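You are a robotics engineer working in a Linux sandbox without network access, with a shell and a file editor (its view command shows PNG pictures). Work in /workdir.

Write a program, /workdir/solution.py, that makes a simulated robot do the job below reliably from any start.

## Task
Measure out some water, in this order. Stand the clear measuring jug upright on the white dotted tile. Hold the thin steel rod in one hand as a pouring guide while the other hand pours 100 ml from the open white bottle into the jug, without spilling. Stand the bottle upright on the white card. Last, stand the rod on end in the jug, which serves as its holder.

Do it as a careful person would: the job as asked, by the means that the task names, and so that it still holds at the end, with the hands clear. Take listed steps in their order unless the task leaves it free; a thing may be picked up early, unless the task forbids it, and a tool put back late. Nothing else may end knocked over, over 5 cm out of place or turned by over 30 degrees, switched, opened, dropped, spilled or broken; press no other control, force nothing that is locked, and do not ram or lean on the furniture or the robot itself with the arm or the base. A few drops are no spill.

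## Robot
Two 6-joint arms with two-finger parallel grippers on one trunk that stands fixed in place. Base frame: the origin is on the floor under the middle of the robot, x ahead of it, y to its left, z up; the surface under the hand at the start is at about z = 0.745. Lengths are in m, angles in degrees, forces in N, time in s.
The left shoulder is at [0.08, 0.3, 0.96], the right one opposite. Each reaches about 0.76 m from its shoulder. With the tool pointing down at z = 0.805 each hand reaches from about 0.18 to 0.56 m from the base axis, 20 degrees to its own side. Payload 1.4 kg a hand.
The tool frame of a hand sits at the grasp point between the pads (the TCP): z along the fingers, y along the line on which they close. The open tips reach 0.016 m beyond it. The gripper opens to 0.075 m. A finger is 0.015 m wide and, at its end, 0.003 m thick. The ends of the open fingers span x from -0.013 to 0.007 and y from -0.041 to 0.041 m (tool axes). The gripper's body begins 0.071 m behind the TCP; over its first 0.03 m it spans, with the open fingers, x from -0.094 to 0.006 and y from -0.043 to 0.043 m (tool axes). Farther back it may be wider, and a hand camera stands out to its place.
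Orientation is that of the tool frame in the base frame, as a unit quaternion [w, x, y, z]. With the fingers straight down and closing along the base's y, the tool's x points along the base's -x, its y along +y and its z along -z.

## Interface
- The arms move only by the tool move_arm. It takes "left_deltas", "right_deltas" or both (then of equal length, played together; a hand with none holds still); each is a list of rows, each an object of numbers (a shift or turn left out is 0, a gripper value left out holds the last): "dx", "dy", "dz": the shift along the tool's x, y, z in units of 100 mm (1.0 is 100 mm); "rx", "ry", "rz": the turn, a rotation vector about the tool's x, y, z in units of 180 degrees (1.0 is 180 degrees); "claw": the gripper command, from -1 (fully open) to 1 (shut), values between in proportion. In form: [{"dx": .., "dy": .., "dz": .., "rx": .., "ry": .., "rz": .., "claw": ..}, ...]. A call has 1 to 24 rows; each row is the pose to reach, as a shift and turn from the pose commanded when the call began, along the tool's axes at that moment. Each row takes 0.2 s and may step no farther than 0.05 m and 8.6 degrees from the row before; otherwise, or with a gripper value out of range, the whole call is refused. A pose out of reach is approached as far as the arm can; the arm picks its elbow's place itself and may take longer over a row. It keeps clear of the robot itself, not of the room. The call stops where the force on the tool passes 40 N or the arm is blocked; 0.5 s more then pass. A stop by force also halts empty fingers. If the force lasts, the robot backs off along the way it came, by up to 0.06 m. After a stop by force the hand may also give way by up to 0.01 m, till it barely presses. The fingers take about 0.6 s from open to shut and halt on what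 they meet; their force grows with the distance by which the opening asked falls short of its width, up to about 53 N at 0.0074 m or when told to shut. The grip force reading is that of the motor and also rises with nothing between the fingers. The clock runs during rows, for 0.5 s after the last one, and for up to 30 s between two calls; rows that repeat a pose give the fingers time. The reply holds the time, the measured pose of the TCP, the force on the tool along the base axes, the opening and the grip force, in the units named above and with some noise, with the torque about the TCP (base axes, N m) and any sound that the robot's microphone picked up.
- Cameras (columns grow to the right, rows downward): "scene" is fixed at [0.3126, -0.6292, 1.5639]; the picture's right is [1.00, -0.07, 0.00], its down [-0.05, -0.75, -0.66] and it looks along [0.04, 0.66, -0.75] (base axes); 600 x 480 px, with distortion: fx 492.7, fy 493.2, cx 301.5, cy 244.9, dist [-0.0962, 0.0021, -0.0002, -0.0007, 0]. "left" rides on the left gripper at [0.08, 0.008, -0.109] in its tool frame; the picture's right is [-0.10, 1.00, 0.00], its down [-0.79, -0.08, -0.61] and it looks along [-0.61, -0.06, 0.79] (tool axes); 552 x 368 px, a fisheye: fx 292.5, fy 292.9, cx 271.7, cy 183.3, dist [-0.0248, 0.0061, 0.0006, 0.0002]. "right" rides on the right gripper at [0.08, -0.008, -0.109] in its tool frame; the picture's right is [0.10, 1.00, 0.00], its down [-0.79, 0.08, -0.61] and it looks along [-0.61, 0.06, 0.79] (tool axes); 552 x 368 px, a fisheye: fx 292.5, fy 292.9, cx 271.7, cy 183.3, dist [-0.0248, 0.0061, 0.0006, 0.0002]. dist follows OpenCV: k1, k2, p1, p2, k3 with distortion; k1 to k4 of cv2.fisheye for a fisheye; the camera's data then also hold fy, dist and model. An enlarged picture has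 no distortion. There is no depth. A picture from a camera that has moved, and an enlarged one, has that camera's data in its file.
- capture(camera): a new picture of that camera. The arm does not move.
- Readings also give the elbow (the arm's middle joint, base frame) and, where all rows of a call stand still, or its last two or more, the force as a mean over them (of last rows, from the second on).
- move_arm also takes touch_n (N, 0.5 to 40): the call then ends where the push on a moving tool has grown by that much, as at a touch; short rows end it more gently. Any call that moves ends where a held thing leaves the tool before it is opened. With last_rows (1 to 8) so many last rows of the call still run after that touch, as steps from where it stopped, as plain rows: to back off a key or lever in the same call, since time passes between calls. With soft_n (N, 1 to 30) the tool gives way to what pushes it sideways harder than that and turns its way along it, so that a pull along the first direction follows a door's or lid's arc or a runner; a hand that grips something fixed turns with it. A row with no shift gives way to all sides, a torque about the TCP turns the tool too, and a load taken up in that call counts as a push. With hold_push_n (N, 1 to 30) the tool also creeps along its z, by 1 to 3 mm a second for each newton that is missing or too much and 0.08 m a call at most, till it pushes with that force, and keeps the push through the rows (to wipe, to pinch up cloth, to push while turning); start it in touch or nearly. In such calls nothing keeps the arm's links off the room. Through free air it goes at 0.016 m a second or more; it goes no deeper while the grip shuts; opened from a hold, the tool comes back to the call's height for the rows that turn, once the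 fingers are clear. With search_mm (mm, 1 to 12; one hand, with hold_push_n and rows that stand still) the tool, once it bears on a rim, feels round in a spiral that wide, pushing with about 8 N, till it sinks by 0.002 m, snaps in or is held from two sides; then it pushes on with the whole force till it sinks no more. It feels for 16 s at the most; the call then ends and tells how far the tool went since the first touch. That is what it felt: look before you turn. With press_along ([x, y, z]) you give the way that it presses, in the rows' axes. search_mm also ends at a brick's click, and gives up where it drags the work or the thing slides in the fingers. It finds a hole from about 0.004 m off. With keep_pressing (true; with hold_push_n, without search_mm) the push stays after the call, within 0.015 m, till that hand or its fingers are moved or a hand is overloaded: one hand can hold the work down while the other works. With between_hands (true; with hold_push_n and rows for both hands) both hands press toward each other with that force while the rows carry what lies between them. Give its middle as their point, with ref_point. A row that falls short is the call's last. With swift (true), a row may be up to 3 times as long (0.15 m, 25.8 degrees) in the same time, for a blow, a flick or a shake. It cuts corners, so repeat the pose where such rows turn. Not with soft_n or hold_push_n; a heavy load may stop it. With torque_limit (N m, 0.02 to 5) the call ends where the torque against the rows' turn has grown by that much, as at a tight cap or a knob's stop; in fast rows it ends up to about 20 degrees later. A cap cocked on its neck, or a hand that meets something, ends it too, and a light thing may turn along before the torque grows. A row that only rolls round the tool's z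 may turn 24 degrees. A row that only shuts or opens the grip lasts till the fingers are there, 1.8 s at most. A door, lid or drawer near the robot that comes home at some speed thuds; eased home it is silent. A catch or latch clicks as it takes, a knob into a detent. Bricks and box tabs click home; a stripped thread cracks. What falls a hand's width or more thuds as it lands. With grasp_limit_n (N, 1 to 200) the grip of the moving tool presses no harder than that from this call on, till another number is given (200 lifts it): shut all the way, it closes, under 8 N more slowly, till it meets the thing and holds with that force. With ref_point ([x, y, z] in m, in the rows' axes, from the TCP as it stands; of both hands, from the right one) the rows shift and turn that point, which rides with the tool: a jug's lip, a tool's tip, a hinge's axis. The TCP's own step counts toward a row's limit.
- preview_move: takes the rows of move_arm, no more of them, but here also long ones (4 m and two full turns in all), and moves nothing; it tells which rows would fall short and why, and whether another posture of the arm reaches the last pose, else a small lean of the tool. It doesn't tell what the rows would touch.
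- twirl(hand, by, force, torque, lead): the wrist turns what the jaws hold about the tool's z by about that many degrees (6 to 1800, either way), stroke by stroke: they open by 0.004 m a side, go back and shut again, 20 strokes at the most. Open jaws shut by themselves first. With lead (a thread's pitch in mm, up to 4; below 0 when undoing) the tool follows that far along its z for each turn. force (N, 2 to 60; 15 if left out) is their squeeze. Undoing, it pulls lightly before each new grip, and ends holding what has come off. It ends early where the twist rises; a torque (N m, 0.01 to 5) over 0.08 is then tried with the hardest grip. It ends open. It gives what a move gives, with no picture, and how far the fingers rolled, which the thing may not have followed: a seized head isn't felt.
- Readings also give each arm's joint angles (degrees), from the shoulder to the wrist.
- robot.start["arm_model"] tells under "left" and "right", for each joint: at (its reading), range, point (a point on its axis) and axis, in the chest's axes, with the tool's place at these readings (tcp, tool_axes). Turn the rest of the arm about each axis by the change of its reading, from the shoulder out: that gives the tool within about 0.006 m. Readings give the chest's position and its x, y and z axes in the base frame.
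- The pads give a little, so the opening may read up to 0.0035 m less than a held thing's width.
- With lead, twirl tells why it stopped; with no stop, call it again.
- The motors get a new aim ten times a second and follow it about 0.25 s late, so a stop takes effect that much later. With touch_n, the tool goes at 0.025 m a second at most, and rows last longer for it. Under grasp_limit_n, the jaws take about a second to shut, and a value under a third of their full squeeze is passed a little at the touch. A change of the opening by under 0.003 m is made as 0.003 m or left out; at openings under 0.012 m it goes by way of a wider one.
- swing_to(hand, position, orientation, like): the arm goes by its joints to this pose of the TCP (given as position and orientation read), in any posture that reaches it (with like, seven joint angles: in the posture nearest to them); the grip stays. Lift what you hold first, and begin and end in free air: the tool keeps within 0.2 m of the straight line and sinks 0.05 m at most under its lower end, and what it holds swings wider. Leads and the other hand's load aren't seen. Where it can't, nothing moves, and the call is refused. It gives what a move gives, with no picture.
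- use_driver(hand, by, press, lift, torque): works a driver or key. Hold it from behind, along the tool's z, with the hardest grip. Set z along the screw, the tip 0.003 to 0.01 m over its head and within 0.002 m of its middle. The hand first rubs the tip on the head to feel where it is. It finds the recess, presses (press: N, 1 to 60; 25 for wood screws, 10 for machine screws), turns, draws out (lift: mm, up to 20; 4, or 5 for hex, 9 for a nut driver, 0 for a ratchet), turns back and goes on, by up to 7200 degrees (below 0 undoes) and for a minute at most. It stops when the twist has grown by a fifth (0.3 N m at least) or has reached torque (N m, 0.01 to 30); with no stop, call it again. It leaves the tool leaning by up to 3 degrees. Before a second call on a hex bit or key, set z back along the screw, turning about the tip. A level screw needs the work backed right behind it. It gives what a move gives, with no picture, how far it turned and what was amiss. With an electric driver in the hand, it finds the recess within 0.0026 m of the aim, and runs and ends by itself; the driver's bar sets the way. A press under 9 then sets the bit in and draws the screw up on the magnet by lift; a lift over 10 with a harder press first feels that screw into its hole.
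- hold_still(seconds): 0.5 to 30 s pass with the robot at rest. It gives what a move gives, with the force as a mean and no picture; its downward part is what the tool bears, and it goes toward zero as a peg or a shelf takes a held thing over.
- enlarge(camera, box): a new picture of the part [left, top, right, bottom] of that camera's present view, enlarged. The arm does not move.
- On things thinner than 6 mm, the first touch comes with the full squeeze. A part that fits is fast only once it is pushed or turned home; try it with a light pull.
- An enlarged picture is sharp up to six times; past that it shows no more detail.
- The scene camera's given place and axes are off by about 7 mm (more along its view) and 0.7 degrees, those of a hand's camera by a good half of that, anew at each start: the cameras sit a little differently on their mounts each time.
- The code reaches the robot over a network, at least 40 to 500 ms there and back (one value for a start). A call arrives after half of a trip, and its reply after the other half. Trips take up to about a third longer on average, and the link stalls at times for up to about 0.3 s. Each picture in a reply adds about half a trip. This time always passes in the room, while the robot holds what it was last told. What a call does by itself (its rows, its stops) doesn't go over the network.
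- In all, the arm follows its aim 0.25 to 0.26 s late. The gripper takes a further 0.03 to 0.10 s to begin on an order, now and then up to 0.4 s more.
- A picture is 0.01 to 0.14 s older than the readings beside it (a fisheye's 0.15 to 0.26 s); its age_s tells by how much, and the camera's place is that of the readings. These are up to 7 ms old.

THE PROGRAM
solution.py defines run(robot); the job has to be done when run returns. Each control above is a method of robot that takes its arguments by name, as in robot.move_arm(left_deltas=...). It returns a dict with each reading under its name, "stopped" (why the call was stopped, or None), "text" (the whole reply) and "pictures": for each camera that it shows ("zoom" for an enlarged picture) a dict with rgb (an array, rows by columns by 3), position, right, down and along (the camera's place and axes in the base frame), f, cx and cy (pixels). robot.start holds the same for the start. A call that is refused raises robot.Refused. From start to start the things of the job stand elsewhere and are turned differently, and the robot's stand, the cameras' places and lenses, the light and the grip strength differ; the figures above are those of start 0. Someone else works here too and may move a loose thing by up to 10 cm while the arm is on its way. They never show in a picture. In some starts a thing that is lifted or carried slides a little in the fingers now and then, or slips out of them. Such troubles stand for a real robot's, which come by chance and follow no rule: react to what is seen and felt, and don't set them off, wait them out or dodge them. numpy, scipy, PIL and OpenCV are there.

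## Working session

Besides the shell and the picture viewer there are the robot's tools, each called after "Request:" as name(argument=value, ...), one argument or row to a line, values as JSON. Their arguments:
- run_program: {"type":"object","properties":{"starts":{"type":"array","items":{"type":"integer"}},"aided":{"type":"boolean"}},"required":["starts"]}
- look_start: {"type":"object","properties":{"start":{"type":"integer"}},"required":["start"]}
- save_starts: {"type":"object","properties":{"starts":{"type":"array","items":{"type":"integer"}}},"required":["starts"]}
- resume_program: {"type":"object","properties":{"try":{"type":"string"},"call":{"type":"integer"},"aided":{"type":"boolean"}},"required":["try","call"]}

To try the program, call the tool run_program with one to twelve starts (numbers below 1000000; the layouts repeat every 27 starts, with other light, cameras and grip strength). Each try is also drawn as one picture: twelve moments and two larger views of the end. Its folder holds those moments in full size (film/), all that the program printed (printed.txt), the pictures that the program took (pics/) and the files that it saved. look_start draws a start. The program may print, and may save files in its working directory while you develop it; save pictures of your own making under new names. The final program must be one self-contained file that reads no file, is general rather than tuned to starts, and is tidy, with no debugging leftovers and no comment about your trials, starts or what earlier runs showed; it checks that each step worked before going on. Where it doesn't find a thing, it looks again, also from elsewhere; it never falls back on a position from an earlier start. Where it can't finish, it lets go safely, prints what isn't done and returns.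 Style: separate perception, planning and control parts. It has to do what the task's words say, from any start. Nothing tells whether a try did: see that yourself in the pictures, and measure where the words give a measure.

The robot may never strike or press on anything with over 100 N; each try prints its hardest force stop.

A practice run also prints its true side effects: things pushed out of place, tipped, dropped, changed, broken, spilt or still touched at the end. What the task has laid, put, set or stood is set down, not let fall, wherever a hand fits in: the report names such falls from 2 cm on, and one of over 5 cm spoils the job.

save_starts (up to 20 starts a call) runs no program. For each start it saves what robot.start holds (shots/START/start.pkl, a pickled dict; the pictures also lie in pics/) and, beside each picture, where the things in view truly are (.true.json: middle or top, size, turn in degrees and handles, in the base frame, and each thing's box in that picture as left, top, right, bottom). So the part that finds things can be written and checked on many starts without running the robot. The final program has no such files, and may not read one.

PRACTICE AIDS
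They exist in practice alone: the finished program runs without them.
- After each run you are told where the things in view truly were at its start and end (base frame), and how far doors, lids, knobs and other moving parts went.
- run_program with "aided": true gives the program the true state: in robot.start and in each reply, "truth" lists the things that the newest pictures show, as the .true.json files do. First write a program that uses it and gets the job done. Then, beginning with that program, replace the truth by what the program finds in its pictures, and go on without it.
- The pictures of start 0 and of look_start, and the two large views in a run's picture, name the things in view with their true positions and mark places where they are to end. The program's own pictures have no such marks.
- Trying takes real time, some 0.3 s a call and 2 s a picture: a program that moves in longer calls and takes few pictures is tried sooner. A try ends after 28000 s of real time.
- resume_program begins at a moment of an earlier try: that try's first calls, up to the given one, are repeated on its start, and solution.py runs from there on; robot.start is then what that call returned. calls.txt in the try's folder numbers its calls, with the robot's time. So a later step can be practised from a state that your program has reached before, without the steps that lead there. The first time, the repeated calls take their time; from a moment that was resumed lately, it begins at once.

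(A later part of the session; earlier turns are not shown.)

```bash
cd /workdir && cat src/50_control.py
```

```text
# ======================================================================================
# Control
# ======================================================================================

MAX_ROWS = 24
LIGHT_GRIP = 1.5  # newtons; a rod held like this swings by its own weight
JOINT_LAG = rad([0.16, 0.36, 0.34, 0.25, 0.28, 0.22])  # how far friction makes a moving joint trail


class Link:
    """The robot's calls, and its newest readings."""

    def __init__(self, robot):
        self.robot, self.readings = robot, robot.start
        self.on_stop = []

    def call(self, name, **arguments):
        try:
            reply = getattr(self.robot, name)(**arguments)
        except self.robot.Refused as refusal:
            raise Trouble(f"the robot refused {name}: {refusal}") from None
        if "left_position" in reply:
            self.readings = reply
        reason = reply.get("stopped") or next((line for line in reply["text"].splitlines() if "out of reach" in line), None)
        if reason:
            self.readings = self.robot.hold_still(seconds=0.5)
            for notify in self.on_stop:
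                notify(reason)
            raise Trouble(f"{name}: {reason}")
        return reply

    def wait(self, seconds):
        self.call("hold_still", seconds=seconds)


class Arm:
    """Moves one arm to true poses, and takes pictures with its camera."""

    def __init__(self, link, name):
        self.link, self.name = link, name
        picture = link.call("capture", camera=name)["pictures"][name]
        self.model = ArmModel(name, inverse(self.read_pose()) @ camera_pose(picture))
        self.held, self.in_hand = None, None  # what the hand holds, and that thing's pose in the tool frame
        self.slipped = False
        self.start_afresh()
        link.on_stop.append(self.note_stop)

    def note_stop(self, reason):
        if f"{self.name} hand" in reason or not any(f"{name} hand" in reason for name in SIDES):
            self.slipped |= "left the tool" in reason
            self.start_afresh()

    def start_afresh(self):
        self.command = self.read_pose()
        self.trim = np.zeros(6)  # added to the joint angles to work off what friction and load leave
        self.drift = np.zeros(6)  # the way in which each joint last moved, from -1 to 1

    def reading(self, what):
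        return self.link.readings[f"{self.name}_{what}"]

    def read_pose(self):
        pose = shift(self.reading("position"))
        pose[:3, :3] = Rotation.from_quat(np.roll(self.reading("orientation"), -1)).as_matrix()
        return pose

    @property
    def gap(self):
        return self.reading("finger_gap")

    @property
    def joints(self):
        return self.model.true_joints(self.read_pose())

    @property
    def pose(self):
        return self.model.tool(self.joints)

    @property
    def wanted(self):
        """The joint angles that the present command is meant to give."""
        return self.model.true_joints(self.command) - self.trim - self.drift * JOINT_LAG

    @property
    def aim(self):
        return self.model.tool(self.wanted)

    def has(self, name):
        """Whether the fingers are closed to the width of this thing."""
        return not self.slipped and -0.005 < self.gap - WIDTH[name] < 0.006

    def balls(self):
        load = [placed(self.in_hand, BALLS[self.held])] if self.held else []
        return np.vstack([hand_balls(self.gap), *load])

    def send(self, commands, gap=None, **options):
        """Play commanded poses, one a row."""
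        for first in range(0, len(commands), MAX_ROWS):
            part = commands[first:first + MAX_ROWS]
            steps = inverse(self.command) @ part
            values = np.c_[steps[:, :3, 3] * 10, rotation_vector(steps) / math.pi]
            rows = [dict(zip(("dx", "dy", "dz", "rx", "ry", "rz"), map(float, row))) for row in values]
            if gap is not None:
                rows[0]["claw"] = float(np.clip(1 - 2 * gap / FULL_GAP, -1, 1))
            self.link.call("move_arm", **{f"{self.name}_deltas": rows}, **options)
            self.command = part[-1]

    def follow(self, postures, step, swing, trim=None):
        """Pass through closely spaced joint postures, at no more than this step and swing a row."""
        trim = self.trim if trim is None else trim
        aims = np.vstack([self.wanted + self.trim, postures + trim])
        tools = self.model.tool(aims)
        spin, way = difference(tools[1:], tools[:-1])
        effort = np.max([norm(way) / step, norm(spin) / swing, np.abs(np.diff(aims, axis=0)).max(1) / rad(9)], 0)
        progress = np.r_[0, np.cumsum(effort + 1e-9)]
        count = math.ceil(progress[-1])
        # Half steps at both ends make for a soft start and stop, and a last row of rest for sharp pictures.
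        marks = np.r_[0, (np.arange(count) + 0.5) / count, 1, 1] * progress[-1]
        aims = np.stack([np.interp(marks, progress, angles) for angles in aims.T], 1)
        drifts = [self.drift]
        for move in np.diff(aims, axis=0):
            drifts.append(np.clip(drifts[-1] + move / rad(0.12), -1, 1))
        self.send(self.model.read_tool(aims + np.array(drifts) * JOINT_LAG)[1:])
        self.trim, self.drift = trim, drifts[-1]

    def travel(self, route):
        """Go through free air by way of these joint postures."""
        corners = [self.wanted + self.trim, *route]
        postures = np.vstack([np.linspace(a, b, int(np.abs(b - a).max() / 0.02) + 2)[1:]
                              for a, b in zip(corners, corners[1:])])
        self.follow(postures, 0.034, rad(6.2), np.zeros(6))

    def glide(self, *poses, step=0.02, swing=rad(5)):
        """Take the tool along straight lines through these true poses."""
        postures = self.model.solve(polyline([self.aim, *poses]))
        if not np.isfinite(postures).all():
            raise Trouble(f"a pose is out of the {self.name} arm's reach")
        self.follow(postures, step, swing)

    def haul(self, *poses):
        """Glide with a load, in short stages, so that it does not sag on the way."""
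        for pose in polyline([self.aim, *poses], 0.07, rad(25)):
            self.glide(pose)
            self.settle(0.004, 3)

    def settle(self, tolerance=0.0012, tries=4):
        """Work off the lag that friction and load leave."""
        wanted = self.wanted
        for _ in range(tries):
            spin, way = difference(self.model.tool(wanted), self.pose)
            if norm(way) < tolerance and norm(spin) < 8 * tolerance:
                return
            self.follow(wanted[None], 0.01, rad(3), np.clip(self.trim + 0.8 * (wanted - self.joints), -0.05, 0.05))

    def relax(self):
        """Stop pushing against the joints' friction, which would make them creep."""
        self.send(self.model.read_tool(self.wanted + self.trim)[None])
        self.drift = np.zeros(6)

    def grip(self, gap, force=200):
        self.send(np.array([self.command] * 3), gap, grasp_limit_n=force)

    def pinch(self, width):
        """Hold a thing lightly. The fingers may stall short of it or bite too hard, and then try again."""
        force = LIGHT_GRIP
        for _ in range(5):
            self.grip(width + 0.006)
            self.grip(0, force)
            self.link.wait(1.5)
            if self.gap > width + 0.001:
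                force += 0.5
            elif self.reading("grip_force") < force + 10:
                return

    def look(self):
        for _ in range(3):
            picture = self.link.call("capture", camera=self.name)["pictures"][self.name]
            view = View(picture, self.model, self.gap)
            if norm(view.read_tool[:3, 3] - self.reading("position")) < 0.001:
                break
            self.link.wait(0.5)
        return view

    def zoom(self, wide, points):
        picture = self.link.call("enlarge", camera=self.name, box=wide.box_round(points))["pictures"]["zoom"]
        return View(picture, self.model, self.gap)
```

```bash
cd /workdir && cat src/54_cell.py
```

```text
# ======================================================================================
# Control: both arms at the bench
# ======================================================================================


class Cell:
    """Moves the arms among the things, and keeps track of where these are."""

    def __init__(self, robot):
        self.link = Link(robot)
        self.link.wait(0.5)
        self.arms = [Arm(self.link, name) for name in SIDES]
        self.left, self.right = self.arms
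        self.scene = Scene()
        self.taken_from = {}
        self.aloft = False

    def other(self, arm):
        return self.right if arm is self.left else self.left

    def free_arms(self):
        return [arm for arm in self.arms if not arm.held]

    def nearest(self, place):
        return max(self.free_arms(), key=lambda arm: SIDES[arm.name] * place[1])

    def body(self, arm):
        return Space(arm.model, arm.balls(), []).as_obstacle(arm.joints)

    def space(self, arm, without=(), alone=False):
        others = [] if alone else [self.body(self.other(arm))]
        return Space(arm.model, arm.balls(), obstacles(self.scene, without) + others)

    def airspace(self, arm, high=False):
        """The space for quick moves, well away from the other arm; high keeps above anything that may stand on the bench."""
        layer = [block([0.15, -0.5, 0], [2, 0.55, BENCH + BOTTLE_HEIGHT + 0.005])] if high else []
        return self.space(arm, alone=True).with_obstacles(widened(self.body(self.other(arm)), 0.03), *layer)

    def route(self, arm, posture, high=False):
        space = self.airspace(arm, high)
        return next(filter(None, (space.route(arm.joints, posture, margin) for margin in (0.035, 0.02, 0.008))), None)

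    def go(self, arm, posture):
        route = self.route(arm, posture)
        if not route:
            raise Trouble(f"the {arm.name} arm finds no way")
        arm.travel(route)

    def park_pose(self, arm):
        side = SIDES[arm.name]
        if arm.held:
            return tool_pose([0.27, 0.27 * side, 1.08], -rad(35) * side, rad(50))
        return tool_pose([0.27, 0.33 * side, 1.0], -rad(20) * side, rad(78))

    def park(self, arm):
        """Take an empty hand, or the one with the rod, out of the way."""
        if arm.held in (None, "rod"):
            self.go(arm, arm.model.solve(self.park_pose(arm)))

    def lift_off(self):
        """Take the hands up from where they start: the left one under the cupboard, the right one over the bottle."""
        pose = self.left.pose
        pose[0, 3] = min(pose[0, 3], 0.28)
        self.left.glide(pose, self.park_pose(self.left))
        pose = self.right.pose
        pose[0, 3], pose[2, 3] = min(pose[0, 3], 0.48), 0.93
        self.right.glide(pose, tool_pose([pose[0, 3], -0.32, 1.0], 0, rad(75)), self.park_pose(self.right))
        self.aloft = True

    # ---------------------------------------------------------------- looking

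    def viewpoints(self, arm, target, radius, distances, name=None, high=False, elevations=(35, 88)):
        """Postures from which the arm's camera has a clear view of a ball round the target."""
        postures = self.airspace(arm, high).viewpoints(target, radius, distances, rad(elevations))
        if len(postures):
            eyes = (arm.model.tool(postures) @ arm.model.mount)[:, :3, 3]
            blockers = self.space(arm, [name, "tile", "jug"]).obstacles[1:]
            seen = in_sight(eyes, ring(target, 0.6 * radius, 6), blockers).sum(1)
            postures = postures[seen >= min(6, np.percentile(seen, 70))]
        return postures

    def tour(self, arm, postures, high=False):
        """Yields a wide view from each of the postures to which there is a way."""
        for posture in postures:
            route = self.route(arm, posture, high)
            if route:
                arm.travel(route)
                yield arm.look()

    def survey(self, arms, count=1):
        """Wide views of the whole bench, taken from above all that may stand on it."""
        views = []
        for arm in arms:
            self.park(arm)
            for y in np.array([0.22, 0.02, -0.15])[:2 + (len(arms) == 1)] * SIDES[arm.name]:
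                target = np.array([self.scene.bench_edge + 0.22, y, BENCH])
                postures = self.viewpoints(arm, target, 0.1, (0.3, 0.5), high=True)
                views += self.tour(arm, varied(postures, arm.joints, count), high=True)
            self.park(arm)
        return views

    def observe(self, arm, name, count=2):
        """Wide and enlarged views of a thing from different sides."""
        other = self.other(arm)
        held = other.held == name
        target = middle_of(name, other.pose @ other.in_hand if held else self.scene[name])
        radius = {"jug": 0.11, "bottle": 0.1}.get(name, 0.085)
        elevations = (0, 30) if held and name == "rod" else (35, 88)
        views = []
        for _ in range(3):
            postures = self.viewpoints(arm, target, radius, (0.22, 0.45), name, elevations=elevations)
            for wide in self.tour(arm, arm_views(arm.model, postures, arm.joints, target, count - len(views) // 2)):
                views += [wide, arm.zoom(wide, target + radius * np.vstack([wide.pose[:3, :2].T, -wide.pose[:3, :2].T]))]
            if len(views) == 2 * count:
                break
        return views

    def sight_tile(self, arm, place, count):
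        """Views of the tile from varied postures: the wide ones, and the enlarged ones with the dots' pose."""
        postures = self.viewpoints(arm, place, 0.06, (0.25, 0.42), "tile", high=True)
        views, sightings = [], []
        for wide in self.tour(arm, varied(postures, arm.joints, count), high=True):
            views.append(wide)
            close = arm.zoom(wide, ring(place, 0.09))
            dots = find_dots(close, place)
            if dots is not None:
                sightings.append((close, dots))
        return views, sightings

    def search_tile(self, views):
        """Look closely at the white patches in these views. Returns a sighting of the tile's dots, or None."""
        for place in white_patches(views, self.scene, 3):
            arm = self.nearest(place)
            sightings = self.sight_tile(arm, place, 1)[1]
            self.park(arm)
            if sightings:
                return sightings[0]
        return None

    def calibrate(self, place):
        """Learn the arms' errors from views of the tile. Returns the wide views taken on the way."""
        views, sightings = [], []
        for arm in self.arms:
            wide, close = self.sight_tile(arm, place, 10)
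            self.park(arm)
            if len(close) < 7:
                raise Trouble(f"the {arm.name} camera saw the tile too seldom")
            views, sightings = views + wide, sightings + close
        for _ in range(4):
            dots, misfits = calibrate([arm.model for arm in self.arms], sightings)
            if misfits.max() < 2.5:
                break
            del sightings[misfits.argmax()]
        else:
            raise Trouble("the views of the tile do not agree")
        for view in views + [view for view, _ in sightings]:
            view.locate()
        self.scene.poses["tile"] = tile_from_dots(dots, [view for view, _ in sightings])
        return views

    def get_bearings(self):
        """Find the bench and the tile, calibrate the arms, and find everything else."""
        if not self.aloft:
            self.lift_off()
        self.scene.poses.clear()
        views = [arm.look() for arm in self.arms]
        # Till the arms are calibrated, the furniture is taken to be nearer than it seems.
        self.scene.bench_edge = max(NEAREST_BENCH, (find_bench_edge(views) or 0) - 0.05)
        views += self.survey(self.arms)
        sighting = self.search_tile(views) or self.search_tile(self.survey(self.arms, 2))
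        if sighting is None:
            raise Trouble("the tile is not to be seen")
        views += self.calibrate(np.array([*sighting[1][:2, 3], TILE_TOP]))
        for view in views:
            view.locate()
        self.scene.bench_edge = find_bench_edge(views) or self.scene.bench_edge
        for name in ("bottle", "card", "rod", "jug"):
            self.search(name, views)
        cap = find_cap(views, self.scene)
        if cap is not None:
            self.scene.poses["cap"] = cap

    def search(self, name, views=()):
        """Look for a thing on the whole bench, in these views and if need be in new ones."""
        self.scene.poses.pop(name, None)
        views = list(views)
        for count in (1, 2, 3, 0):
            pose, match = find(name, views, self.scene) if views else (None, 0)
            if match > GOOD_MATCH[name]:
                self.scene.poses[name] = jug_turn(views, pose) if name == "jug" else pose
                return
            if count:
                views = self.survey(self.free_arms(), count)
        raise Trouble(f"the {name} is not to be seen")

    def locate(self, name, arm):
        """Find exactly where a thing is now."""
        for _ in range(4):
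            if name not in self.scene.poses:
                self.search(name)
            before, views = self.scene[name], self.observe(arm, name, 3 if name == "jug" else 2)
            pose, match = find(name, views, self.scene) if views else (None, 0)
            if match < GOOD_MATCH[name]:
                del self.scene.poses[name]
                continue
            self.scene.poses[name] = jug_turn(views, pose, before if name in self.taken_from else None) if name == "jug" else pose
            if apart(name, pose, before) < 0.025:
                return
        raise Trouble(f"the {name} is not where it seemed to be")

    def locate_tile(self, arm):
        before = self.scene["tile"]
        for _ in range(3):
            for view in self.observe(arm, "tile", 1)[::-1]:
                dots = find_dots(view, before[:3, 3])
                if dots is not None:
                    self.scene.poses["tile"] = tile_from_dots(dots, [view], before)
                    return
        sighting = self.search_tile(self.survey(self.free_arms()))
        if sighting is None:
            raise Trouble("the tile is not to be seen")
        self.scene.poses["tile"] = tile_from_dots(sighting[1], [sighting[0]])

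    # ---------------------------------------------------------------- handling

    def take(self, arm, name, tool, lightly=False):
        """Grip a thing with the tool at this pose."""
        pose, ready = self.scene[name], arm.model.solve(backed(tool, *APPROACH[name]))
        arm.grip(OPENING[name])
        self.go(arm, ready)
        if not still_there(name, [arm.look()], self.scene):
            self.locate(name, arm)
            if apart(name, self.scene[name], pose) > 0.004:
                raise Trouble(f"the {name} is no longer where it was")
            self.go(arm, ready)
        arm.glide(blend(arm.aim, tool, 0.5))
        arm.settle(0.002, 2)
        arm.glide(tool, step=0.008)
        arm.settle()
        self.taken_from[name] = self.scene.poses.pop(name)
        arm.held, arm.in_hand = name, inverse(tool) @ pose
        if lightly:
            arm.pinch(WIDTH[name])
        else:
            arm.grip(0)
        if not arm.has(name):
            raise Trouble(f"the fingers did not close on the {name}")

    def check_hold(self, arm):
        """Make sure that the hand still has its thing, and see how that sits in the fingers. Returns the match."""
        views, helper = [], self.other(arm)
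        if arm.held != "bottle":  # the hand's own camera looks along the rod and sees little of the jug
            views = self.observe(helper, arm.held)
            self.park(helper)
            if not views:
                raise Trouble(f"the {helper.name} camera gets no view of the {arm.held}")
        own = arm.look()
        if not arm.has(arm.held):
            raise Trouble(f"the {arm.held} has left the hand")
        in_hand, match = find_in_hand(arm.held, [own, *views], own.tool, arm.in_hand)
        if match > 0.7 * GOOD_MATCH[arm.held]:
            arm.in_hand = in_hand
        return match

    def lift(self, arm):
        arm.glide(raised(arm.aim, LIFT[arm.held]), step=0.01)
        arm.settle(0.003)

    def plan_carry(self, arm, place):
        return plan_set_down(self.space(arm), arm.held, arm.in_hand, arm.aim, place)

    def carry(self, arm, place):
        """Take the held thing upright to above this place. Returns the pose that it is to have there."""
        plan = self.plan_carry(arm, place)
        if plan is None:
            raise Trouble(f"there is no way to carry the {arm.held} to its place")
        arm.haul(*plan[2])
        return plan[1] @ arm.in_hand

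    def set_down(self, arm, pose, opening=None):
        """Lower the held thing to where it rests at this pose, and let go of it."""
        tool = pose @ inverse(arm.in_hand)
        arm.glide(raised(tool, 0.008), step=0.012)
        arm.settle()
        arm.glide(raised(tool, -0.002), step=0.003)
        arm.settle(0.0025, 2)
        self.let_go(arm, pose, opening)

    def let_go(self, arm, pose, opening=None):
        """Open the hand and draw it back from its thing, which stays at this pose."""
        name = arm.held
        arm.held, arm.slipped, self.scene.poses[name] = None, False, pose
        arm.grip(opening or OPENING[name])
        away = backed(arm.aim, *APPROACH[name])
        arm.glide(away if np.isfinite(arm.model.solve(away)).all() else raised(arm.aim, 0.02))

    def put_back(self, arm):
        """Return the held thing to where it was taken from."""
        pose = self.taken_from[arm.held]
        if arm.held != "rod":
            return self.set_down(arm, self.carry(arm, pose[:3, 3]))
        tools = plan_rod_raising(self.space(arm), pose)
        if tools is None or tilt_of(arm.in_hand) < rad(120):
            self.go(arm, arm.model.solve(raised(pose @ inverse(arm.in_hand), CARRY)))
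            return self.set_down(arm, pose)
        self.go(arm, arm.model.solve(raised(tools[-1], CARRY)))
        arm.glide(tools[-1], step=0.01)
        arm.grip(0, LIGHT_GRIP)
        arm.glide(*tools[::-1], step=0.012, swing=rad(4))
        self.let_go(arm, pose)

    def recover(self):
        """After trouble: see what the hands still hold, and draw back from what they have lost."""
        for arm in self.arms:
            if arm.held and not arm.slipped:
                arm.grip(0)
            if arm.held and not arm.has(arm.held):
                self.let_go(arm, self.scene.landing(arm.held, arm.pose @ arm.in_hand))
            arm.slipped = False
        for arm in self.free_arms():
            self.park(arm)
```

```bash
cd /workdir && cat src/60_task.py
```

```text
# ======================================================================================
# The job
# ======================================================================================

WANTED = 100.0  # millilitres
PORTION = 20.0  # more than this at a time would splash
LAST_SIPS = 40.0  # for the last millilitres the bottle is tipped only for a moment at a time
READY_TILT = rad(50)  # no water runs yet
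TRIES = 8


class Job(Cell):
    def __init__(self, robot):
        super().__init__(robot)
        self.depth = 0.0  # of the water in the jug
        self.tilt = READY_TILT  # the bottle can be tipped this far before more water runs
        self.steps = {self.get_bearings: "finding the things",
                      self.stand_jug: "standing the jug on the tile",
                      self.pour_water: "pouring the water along the rod",
                      self.stand_bottle: "standing the bottle on the card",
                      self.stand_rod: "standing the rod in the jug"}
        self.done = set()

    def work(self):
        """Do the steps in their order, each till it has worked or has gone wrong too often."""
        failures, troubled = dict.fromkeys(self.steps, 0), False
        while len(self.done) < len(self.steps) and max(failures.values()) < TRIES:
            step = next(step for step in self.steps if step not in self.done)
            try:
                if troubled:
                    self.recover()
                troubled = False
                step()
                self.done.add(step)
            except Trouble as trouble:
                print(f"Trouble in {self.steps[step]}: {trouble}.")
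                failures[step] += 1
                troubled = True

    def finish(self):
        """Put down whatever is still in hand, and tell what is not done."""
        for arm in self.arms[::-1] * 2:
            try:
                self.recover()
                if arm.held:
                    self.put_back(arm)
                self.park(arm)
            except Trouble as trouble:
                print(f"Trouble in clearing the {arm.name} hand: {trouble}.")
        for step, words in self.steps.items():
            if step not in self.done:
                print(f"Not done: {words}.")
        print(f"The jug holds about {jug_volume(self.depth):.0f} ml.")

    # ---------------------------------------------------------------- the jug

    def plan_jug(self):
        """The arm that is to move the jug, and its grasp."""
        plans = [(plan_jug_grasp(self.space(arm, ["jug"], alone=True), self.scene["jug"], self.scene.place("tile")), arm)
                 for arm in self.arms]
        plans = [(plan[0] + 0.3 * (arm is self.left), arm, plan[1]) for plan, arm in plans if plan]
        if not plans:
            raise Trouble("neither hand can take the jug to the tile")
        return max(plans, key=lambda plan: plan[0])[1:]

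    def take_jug(self):
        if "jug" not in self.scene.poses:
            self.search("jug")
        self.locate("jug", self.nearest(self.scene.place("jug")))
        arm, grasp = self.plan_jug()
        self.park(self.other(arm))
        self.take(arm, "jug", self.scene["jug"] @ grasp)
        self.lift(arm)
        return arm

    def jug_off_tile(self):
        return norm(self.scene.place("jug") - self.scene.place("tile"))

    def stand_jug(self):
        for arm in self.arms:
            if arm.held and not (arm.held == "jug" and self.plan_carry(arm, self.scene.place("tile"))):
                self.put_back(arm)
                self.park(arm)
        arm = next((arm for arm in self.arms if arm.held), None) or self.take_jug()
        helper, place = self.other(arm), self.scene.place("tile")
        pose = self.carry(arm, place)
        self.locate_tile(helper)
        if norm(self.scene.place("tile") - place) > 0.008:
            raise Trouble("the tile has been moved")
        self.check_hold(arm)
        self.set_down(arm, pose)
        self.locate("jug", arm)
        self.park(arm)
        if self.jug_off_tile() > 0.012:
            raise Trouble("the jug does not stand in the middle of the tile")

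    def check_jug(self, arm):
        """Make sure that the jug still stands on the tile."""
        self.locate("jug", arm)
        if self.jug_off_tile() > 0.018:
            self.done.discard(self.stand_jug)
            raise Trouble("the jug no longer stands on the tile")

    # ---------------------------------------------------------------- the pouring

    def take_rod(self):
        """Pick the rod up so that it points along the fingers."""
        arm = self.left
        for _ in range(3):
            self.locate("rod", arm)
            tools = plan_rod_raising(self.space(arm, ["rod"]), self.scene["rod"])
            if tools is not None:
                break
            self.shift_rod()
        else:
            raise Trouble("there is no room to raise the rod")
        self.take(arm, "rod", tools[0], lightly=True)
        arm.in_hand = ROD_IN_LINE
        arm.glide(*tools[1:], step=0.012, swing=rad(4))
        arm.settle(0.002, 2)
        arm.grip(0)
        self.lift(arm)
        self.park(arm)
        if self.check_hold(arm) < 0.8 * GOOD_MATCH["rod"] or tilt_of(inverse(ROD_IN_LINE) @ arm.in_hand) > rad(20):
            self.put_back(arm)
            raise Trouble("the rod did not swing into line")

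    def shift_rod(self):
        arm = self.left
        plan = plan_rod_shift(self.space(arm, ["rod"]), self.scene)
        if plan is None:
            raise Trouble("the rod cannot be picked up")
        pinch, tool, way = plan
        self.take(arm, "rod", pinch)
        self.lift(arm)
        arm.haul(*way)
        self.set_down(arm, raised(tool, 0.002) @ arm.in_hand)

    def holds_rod_in_line(self):
        if self.left.held and tilt_of(self.left.in_hand) < rad(120):
            self.put_back(self.left)
        return bool(self.left.held)

    def plan_pours(self, bottle_in_hand):
        guiding, pouring = (self.space(arm, ["bottle"], alone=True) for arm in self.arms)
        dots = apply(self.scene.dots(), TILE_DOTS)
        dots = dots[norm(dots - self.scene.place("jug")) < 0.04]
        return guided_pours(guiding, pouring, self.scene["jug"], bottle_in_hand, self.left.in_hand, dots)

    def take_bottle(self, to_pour):
        arm = self.right
        self.locate("card", arm)
        self.locate("bottle", arm)
        tools = bottle_grasps(self.space(arm, ["bottle"]), self.scene["bottle"], self.scene.place("card"))
        for ways in (4, 1) if to_pour else (0,):
            for tool in tools:
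                if not ways or len(self.plan_pours(inverse(tool) @ self.scene["bottle"])) >= ways:
                    self.take(arm, "bottle", tool)
                    self.lift(arm)
                    return self.check_hold(arm)
        raise Trouble("there is no grasp of the bottle that would do")

    def choose_pour(self):
        """The pour, the pose of the hand with the rod, and the way by which the bottle gets there."""
        left, right = self.left, self.right
        for pour, turned, guide in self.plan_pours(right.in_hand):
            waiting = self.space(left).as_obstacle(left.model.solve(backed(guide, ROD_ENTRY)))
            way = self.space(right, alone=True).with_obstacles(waiting).level_way(right.aim, pour.bottle(0.0) @ inverse(turned))
            if way:
                right.in_hand = turned
                return pour, guide, way
        self.put_back(right)
        raise Trouble("there is no way to pour")

    def line_up(self):
        """Bring the rod into the jug's mouth and the bottle beside the jug. Returns the pour."""
        left, right, jug = self.left, self.right, self.scene["jug"]
        pour, guide, way = self.choose_pour()
        ready = left.model.solve(backed(guide, ROD_ENTRY))
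        self.go(left, ready)
        if not still_there("jug", [left.look()], self.scene):
            self.check_jug(left)
            if apart("jug", self.scene["jug"], jug) > 0.006:
                raise Trouble("the jug has been moved")
            self.go(left, ready)
        right.haul(*way)
        self.check_hold(right)
        left.glide(guide)
        left.settle()
        left.relax()
        return pour

    @property
    def missing(self):
        return WANTED - jug_volume(self.depth)

    def tip(self, pour, tilt):
        arm = self.right
        start = tilt_of(arm.aim @ arm.in_hand)
        arm.glide(*pour.bottle(np.linspace(start, tilt, 2 + int(abs(tilt - start) / rad(3)))[1:]) @ inverse(arm.in_hand), swing=rad(3))

    def read_level(self, gauge, picture):
        """Wait till the water in the jug is calm, and note its depth. Returns whether it could be seen."""
        readings = []
        for count in range(11):
            self.link.wait(2)
            reading = gauge.measure(picture())
            if reading is not None:
                readings.append(reading)
                depth = gauge.level(readings, count < 8)
                if depth is not None:
                    self.depth = depth
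                    return True
        return False

    def dose(self, pour):
        """Tip the bottle further by portions, which get smaller as the jug fills."""
        left, right = self.left, self.right
        self.tip(pour, READY_TILT)
        right.settle()
        self.check_hold(right)
        wide = left.look()

        def picture():
            return left.zoom(wide, ring(self.scene.place("tile"), 0.072))

        gauge = WaterGauge(picture(), self.scene.dots(), self.scene["jug"], self.depth)
        if gauge.usable.sum() < 10:
            raise Trouble("too few of the tile's dots show through the jug")
        self.tilt = max(READY_TILT, self.tilt - rad(3))
        while self.missing > 2:
            if self.tilt >= POUR_TILTS[-1]:
                raise Trouble("the bottle has run dry")
            if not (left.has("rod") and right.has("bottle")):
                raise Trouble("a hand has lost its hold")
            missing = self.missing
            self.tip(pour, tilt_to_pour(self.tilt, min(missing, PORTION)))
            if missing > LAST_SIPS:
                self.link.wait(2.5)
            self.tip(pour, self.tilt - rad(3))
            if not self.read_level(gauge, picture):
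                raise Trouble("the water's level is not to be seen")
            self.tilt = tilt_to_pour(self.tilt, PORTION if missing > LAST_SIPS else np.clip(missing - self.missing, 3, PORTION))

    def pour_water(self):
        if not self.holds_rod_in_line():
            self.take_rod()
        if not self.right.held:
            self.take_bottle(True)
        pour = self.line_up()
        try:
            self.dose(pour)
        finally:
            self.tip(pour, 0.0)
            self.left.glide(backed(self.left.aim, ROD_ENTRY))

    # ---------------------------------------------------------------- the clearing up

    def bottle_stands_on_card(self):
        self.park(self.right)
        self.park(self.left)
        self.locate("bottle", self.right)
        self.locate("card", self.right)
        return (np.abs(apply(inverse(self.scene["card"]), self.scene.place("bottle"))[:2]) < CARD_HALF - 0.024).all()

    def stand_bottle(self):
        arm = self.right
        if arm.held and not self.plan_carry(arm, self.scene.place("card")):
            self.put_back(arm)
        if not arm.held:
            if self.bottle_stands_on_card():
                return
            self.take_bottle(False)
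        pose = self.carry(arm, self.scene.place("card"))
        self.check_hold(arm)
        self.set_down(arm, pose)
        if not self.bottle_stands_on_card():
            raise Trouble("the bottle does not stand on the card")

    def rod_stands_in_jug(self):
        views = []
        for arm in self.arms:
            views += self.observe(arm, "jug")
            self.park(arm)
        if not views:
            raise Trouble("there is no view into the jug")
        jug = refit("jug", views, self.scene["jug"], 0.005)[0]
        rod, match = find_rod_in_jug(views, jug, self.scene.poses.get("rod"))
        if match > ROD_IN_JUG_MATCH:
            self.scene.poses.update(jug=jug, rod=rod)
        return match > ROD_IN_JUG_MATCH

    def stand_rod(self):
        arm, helper = self.left, self.right
        if not self.holds_rod_in_line():
            beside = "rod" in self.scene.poses and apart("rod", self.scene["rod"], self.scene["jug"]) > 0.12
            if not beside and self.rod_stands_in_jug():
                return
            self.take_rod()
        self.park(arm)
        self.check_jug(helper)
        self.park(helper)
        plan = plan_rod_rest(self.space(arm), self.scene["jug"], arm.in_hand)
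        if plan is None:
            raise Trouble("there is no way to stand the rod in the jug")
        above, inside = np.array(plan) @ arm.in_hand
        self.go(arm, arm.model.solve(plan[0]))
        self.check_hold(arm)
        if apart("rod", plan[0] @ arm.in_hand, above) > 0.012:
            raise Trouble("the rod has slid in the fingers")
        arm.glide(above @ inverse(arm.in_hand))
        arm.settle()
        arm.glide(raised(inside, CARRY) @ inverse(arm.in_hand), step=0.012)
        self.set_down(arm, inside, ROD_RELEASE)
        if not self.rod_stands_in_jug():
            raise Trouble("the rod is not to be seen in the jug")


def run(robot):
    job = Job(robot)
    job.work()
    job.finish()
```

```bash
cd /workdir && cat src/40_planning.py
```

```text
# ======================================================================================
# Planning: free space
# ======================================================================================

# The arm as balls (x, y, z, radius) in the frames of its links.
LINK_BALLS = {1: [(0, 0, z, 0.038) for z in (0.1, 0.16, 0.22)],
              2: [(0, 0, 0, 0.05), (0.04, 0, 0.05, 0.045)] + [(x, 0, 0.06, 0.036) for x in (0.09, 0.14, 0.19, 0.245)],
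              3: [(0.04, 0, 0.03, 0.035), (0.074, 0, 0.065, 0.04)]}
PALM_BALLS = ([(-0.044, 0, z, 0.032) for z in (-0.166, -0.135, -0.105)]
              + [(0.09, 0, -0.122, 0.023), (0.055, 0, -0.122, 0.01), (0.02, 0, -0.122, 0.01)]
              + [(x, y, -0.08, 0.019) for x in (-0.011, -0.044, -0.077) for y in (-0.027, 0, 0.027)])
FINGER_BALLS = [(0, 0.002, 0.01, 0.007), (-0.003, 0.004, -0.002, 0.009), (-0.006, 0.006, -0.016, 0.012),
                (-0.006, 0.011, -0.036, 0.014), (-0.027, 0.008, -0.03, 0.014), (-0.006, 0.014, -0.055, 0.016),
                (-0.035, 0.014, -0.052, 0.016), (-0.06, 0.016, -0.052, 0.013), (-0.085, 0.018, -0.053, 0.011)]


def hand_balls(gap):
    return np.array(PALM_BALLS + [(x, side * (gap / 2 + y), z, r) for side in (-1, 1) for x, y, z, r in FINGER_BALLS])


def arm_balls(frames, hand):
    """Centres (..., n, 3) and radii of the balls that stand for the arm and for the hand with its load."""
    centres, radii = [], []
    for link, balls in [*LINK_BALLS.items(), (5, hand)]:
        balls, frame = np.array(balls, float), frames[..., link, :, :]
        centres.append(balls[:, :3] @ np.swapaxes(frame[..., :3, :3], -1, -2) + frame[..., None, :3, 3])
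        radii.append(balls[:, 3])
    return np.concatenate(centres, -2), np.concatenate(radii)


def block(low, high):
    """An obstacle is a function that gives the distance of points from it."""
    middle, half = (np.array(high) + low) / 2, (np.array(high) - low) / 2

    def distance(points):
        out = np.abs(points - middle) - half
        return norm(np.maximum(out, 0)) + np.minimum(out.max(-1), 0)
    return distance


def post(place, radius, top):
    def distance(points):
        out = np.stack([norm(points[..., :2] - place[:2]) - radius, points[..., 2] - top], -1)
        return norm(np.maximum(out, 0)) + np.minimum(out.max(-1), 0)
    return distance


def cluster(balls):
    centres, radii = balls[:, :3], balls[:, 3]

    def distance(points):
        square = (points ** 2).sum(-1)[..., None] - 2 * points @ centres.T + (centres ** 2).sum(-1)
        return (np.sqrt(np.maximum(square, 0)) - radii).min(-1)
    return distance


def shell(pose, outline):
    """A thin wall that comes from turning an outline of (radius, height) points about the z axis."""
    back, starts, steps = inverse(pose), outline[:-1], np.diff(outline, axis=0)

    def distance(points):
        local = apply(back, points)
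        off = np.stack([norm(local[..., :2]), local[..., 2]], -1)[..., None, :] - starts
        share = np.clip((off * steps).sum(-1) / (steps ** 2).sum(-1), 0, 1)
        return norm(off - share[..., None] * steps).min(-1)
    return distance


def widened(obstacle, margin):
    return lambda points: obstacle(points) - margin


def bench_top(points):
    return points[..., 2] - BENCH


def furniture(bench_edge):
    """The robot's stand and mast, and the wall and the wall cupboard behind the bench's front edge."""
    return [block([-0.08, -0.44, 0], [0.175, 0.44, 0.86]), post(np.array([-0.047, 0]), 0.035, 2.0),
            block([bench_edge + 0.44, -2, 0], [2, 2, 2]), block([bench_edge + 0.2, -0.08, 1.145], [2, 2, 2])]


def obstacles(scene, without=()):
    out = [bench_top, *furniture(scene.bench_edge)]
    for name, pose in scene.poses.items():
        if name in without:
            continue
        if name == "jug":
            out += [shell(pose, JUG_OUTLINE), cluster(placed(pose, JUG_FITTINGS))]
        elif name == "bottle":
            out.append(widened(cluster(placed(pose, BOTTLE_BALLS)), 0.005))
        elif name == "rod":
            out.append(cluster(placed(pose, ROD_BALLS)))
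        elif name in ("tile", "cap"):
            out.append(post(pose[:3, 3], 0.07 if name == "tile" else CAP_RADIUS, TILE_TOP))
    return out


def connect(start, goal, stops, free):
    """A way to the goal through one of the stops, or else two, along which each leg is free; or None."""
    early, late = [], []
    for stop in stops:
        leaves, arrives = free(start, stop), free(stop, goal)
        if leaves and arrives:
            return [stop, goal]
        early += [stop] * bool(leaves)
        late += [stop] * bool(arrives)
    return next(([first, second, goal] for first in early[:20] for second in late[:20] if free(first, second)), None)


def in_sight(eyes, targets, blockers):
    """For each eye and target, whether nothing lies between them."""
    share = np.linspace(0.04, 0.9, 24)[:, None]
    points = eyes[:, None, None] * share + np.asarray(targets)[:, None] * (1 - share)
    return np.min([blocker(points).min(-1) for blocker in blockers], 0) > 0.002


class Space:
    """What one arm, with a given hand and load, may do among obstacles."""

    def __init__(self, model, hand, obstacles):
        self.model, self.hand, self.obstacles = model, hand, obstacles

    def distances(self, joints):
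        """Distance from each obstacle, along the last axis; negative where the posture is out of reach."""
        joints = np.asarray(joints)
        reached = self.model.slack(joints) >= 0
        out = np.full((*joints.shape[:-1], len(self.obstacles) + 2), -1.0)
        if reached.any():
            frames = self.model.frames(joints[reached])
            centres, radii = arm_balls(frames, self.hand)
            # The base joint would have to race if the wrist came close to its axis.
            off_axis = (frames[:, 4, :3, 3] - frames[:, 0, :3, 3])[:, None] @ frames[:, 0, :3, :1]
            out[reached] = np.stack([off_axis.ravel() - 0.07, self.from_own_arm(frames, centres[:, -len(self.hand):])]
                                    + [(obstacle(centres) - radii).min(-1) for obstacle in self.obstacles], -1)
        return out

    def clearance(self, joints):
        return self.distances(joints).min(-1)

    def from_own_arm(self, frames, centres):
        """Room between the hand's balls and the arm's foot and upper link."""
        upper = (centres - frames[:, 1, None, :3, 3]) @ frames[:, 1, :3, :3]
        upper[..., 2] -= np.clip(upper[..., 2], 0, 0.22)
        return (np.minimum(norm(upper) - 0.052, post(self.model.base[:3, 3], 0.06, 1.0)(centres)) - self.hand[:, 3]).min(-1)

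    def rooms(self, tools):
        """How much room each obstacle and the joints' limits leave at these poses of the tool."""
        joints = self.model.solve(tools)
        return np.concatenate([self.distances(joints), 0.2 * self.model.slack(joints)[..., None]], -1)

    def room(self, tools):
        return self.rooms(tools).min(-1)

    def room_to_approach(self, tools, distance, height=0.0):
        return np.min([self.room(backed(tools, share * distance, share * height)) for share in (0, 0.5, 1)], 0)

    def with_hand(self, gap, load=np.empty((0, 4))):
        return Space(self.model, np.vstack([hand_balls(gap), load]), self.obstacles)

    def with_obstacles(self, *more):
        return Space(self.model, self.hand, [*self.obstacles, *more])

    def as_obstacle(self, joints):
        return cluster(np.c_[arm_balls(self.model.frames(joints), self.hand)])

    def level_way(self, start, goal, detours=True, margin=0.014):
        """Poses of the tool that lead from start to goal, turning about the vertical only, or None."""
        ends = self.rooms(np.array([start, goal])) - 0.002

        def free(a, b):
            tools = line(a, b, 0.015, rad(6))
            allowed = [end + 0.1 * norm(tools[:, None, :3, 3] - at[:3, 3]) for end, at in zip(ends, (start, goal))]
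            return (self.rooms(tools) >= np.minimum(margin, np.minimum(*allowed))).all()

        if ends.min() < -0.02:
            return None
        if free(start, goal):
            return [goal]
        if not detours:
            return None
        count = 1200
        spread = RANDOM.uniform(0.2, 1, (count, 1))
        away = spread * RANDOM.normal(size=(count, 3)) * [0.1, 0.1, 0.05]
        away[:, 2] = np.abs(away[:, 2])
        stops = shift(away) @ blend(start, goal, RANDOM.uniform(0, 1, count))
        stops[:, :3, :3] = (turn(Z, spread[:, 0] * RANDOM.normal(0, 0.5, count)) @ stops)[:, :3, :3]
        stops = stops[self.room(stops) >= margin + 0.002]
        detour = sum(norm(stops[:, :3, 3] - end[:3, 3]) for end in (start, goal)) + stops[:, 2, 3]
        return connect(start, goal, stops[np.argsort(detour)][:250], free)

    def route(self, start, goal, margin=0.025):
        """Joint postures that lead from start to goal, or None."""
        start = np.clip(start, JOINT_LOW + self.model.zeros + 1e-6, JOINT_HIGH + self.model.zeros - 1e-6)
        ends = self.distances([start, goal]) - 0.002

        def free(a, b):
            joints = np.linspace(a, b, int(np.abs(b - a).max() / 0.04) + 2)
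            allowed = [end + 0.04 * np.abs(joints - at).max(1, keepdims=True) for end, at in zip(ends, (start, goal))]
            return (self.distances(joints) >= np.minimum(margin, np.minimum(*allowed))).all()

        if free(start, goal):
            return [goal]
        spread, share = RANDOM.uniform(0.25, 0.95, (800, 1)) ** 2, RANDOM.beta(0.5, 0.5, (800, 1))
        stops = start + (goal - start) * share + spread * RANDOM.normal(size=(800, 6))
        stops = stops[self.clearance(stops) >= margin]
        stops = stops[np.argsort(norm(stops - start) + norm(stops - goal))]
        return connect(start, goal, stops, free)

    def viewpoints(self, target, radius, distances, elevations, margin=0.03):
        """Postures from which a ball round the target shows whole, beyond the fingertips."""
        count = 6000
        distance, elevation = RANDOM.uniform(*distances, count), RANDOM.uniform(*elevations, count)
        azimuth, spin = RANDOM.uniform(-math.pi, math.pi, (2, count))
        spare = np.maximum(rad(14) - radius / distance, 0)
        across, down = RANDOM.uniform(-0.4, 0.4, count), rad(-22) + spare * RANDOM.uniform(-1, 1, count)
        cameras = (tool_pose(target, azimuth, elevation, spin) @ shift(np.outer(-distance, UP))
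                   @ turn(Y, -across) @ turn(X, down))
        joints = self.model.solve(cameras @ inverse(self.model.mount))
        return joints[self.clearance(joints) >= margin]


def varied(postures, start, count):
    """Postures as unlike each other as may be, in an order that makes for short ways."""
    if not len(postures):
        return []
    chosen = [postures[norm(postures - start).argmin()]]
    weights = np.array([1, 1.5, 1.5, 1.2, 1.2, 0.6])
    while len(chosen) < count:
        chosen.append(postures[np.min([norm((postures - c) * weights) for c in chosen], 0).argmax()])
    tour = [start]
    while chosen:
        tour.append(chosen.pop(int(np.argmin([np.abs(c - tour[-1]).max() for c in chosen]))))
    return tour[1:]


def arm_views(model, postures, start, target, count):
    """Postures, each near the one before, from which the target is seen closely and from different sides."""
    rays = (model.tool(postures) @ model.mount)[:, :3, 3] - target
    chosen, apart = [], np.full(len(postures), rad(45))
    for _ in range(min(count, len(postures))):
        index = (4 * apart - 4 * norm(rays) - 2 * np.abs(unit(rays)[:, 2] - 0.8) - 0.4 * np.abs(postures - start).max(1)).argmax()
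        apart = np.minimum(apart, np.arccos(np.clip(unit(rays) @ unit(rays[index]), -1, 1)))
        start = postures[index]
        chosen.append(start)
    return chosen
```

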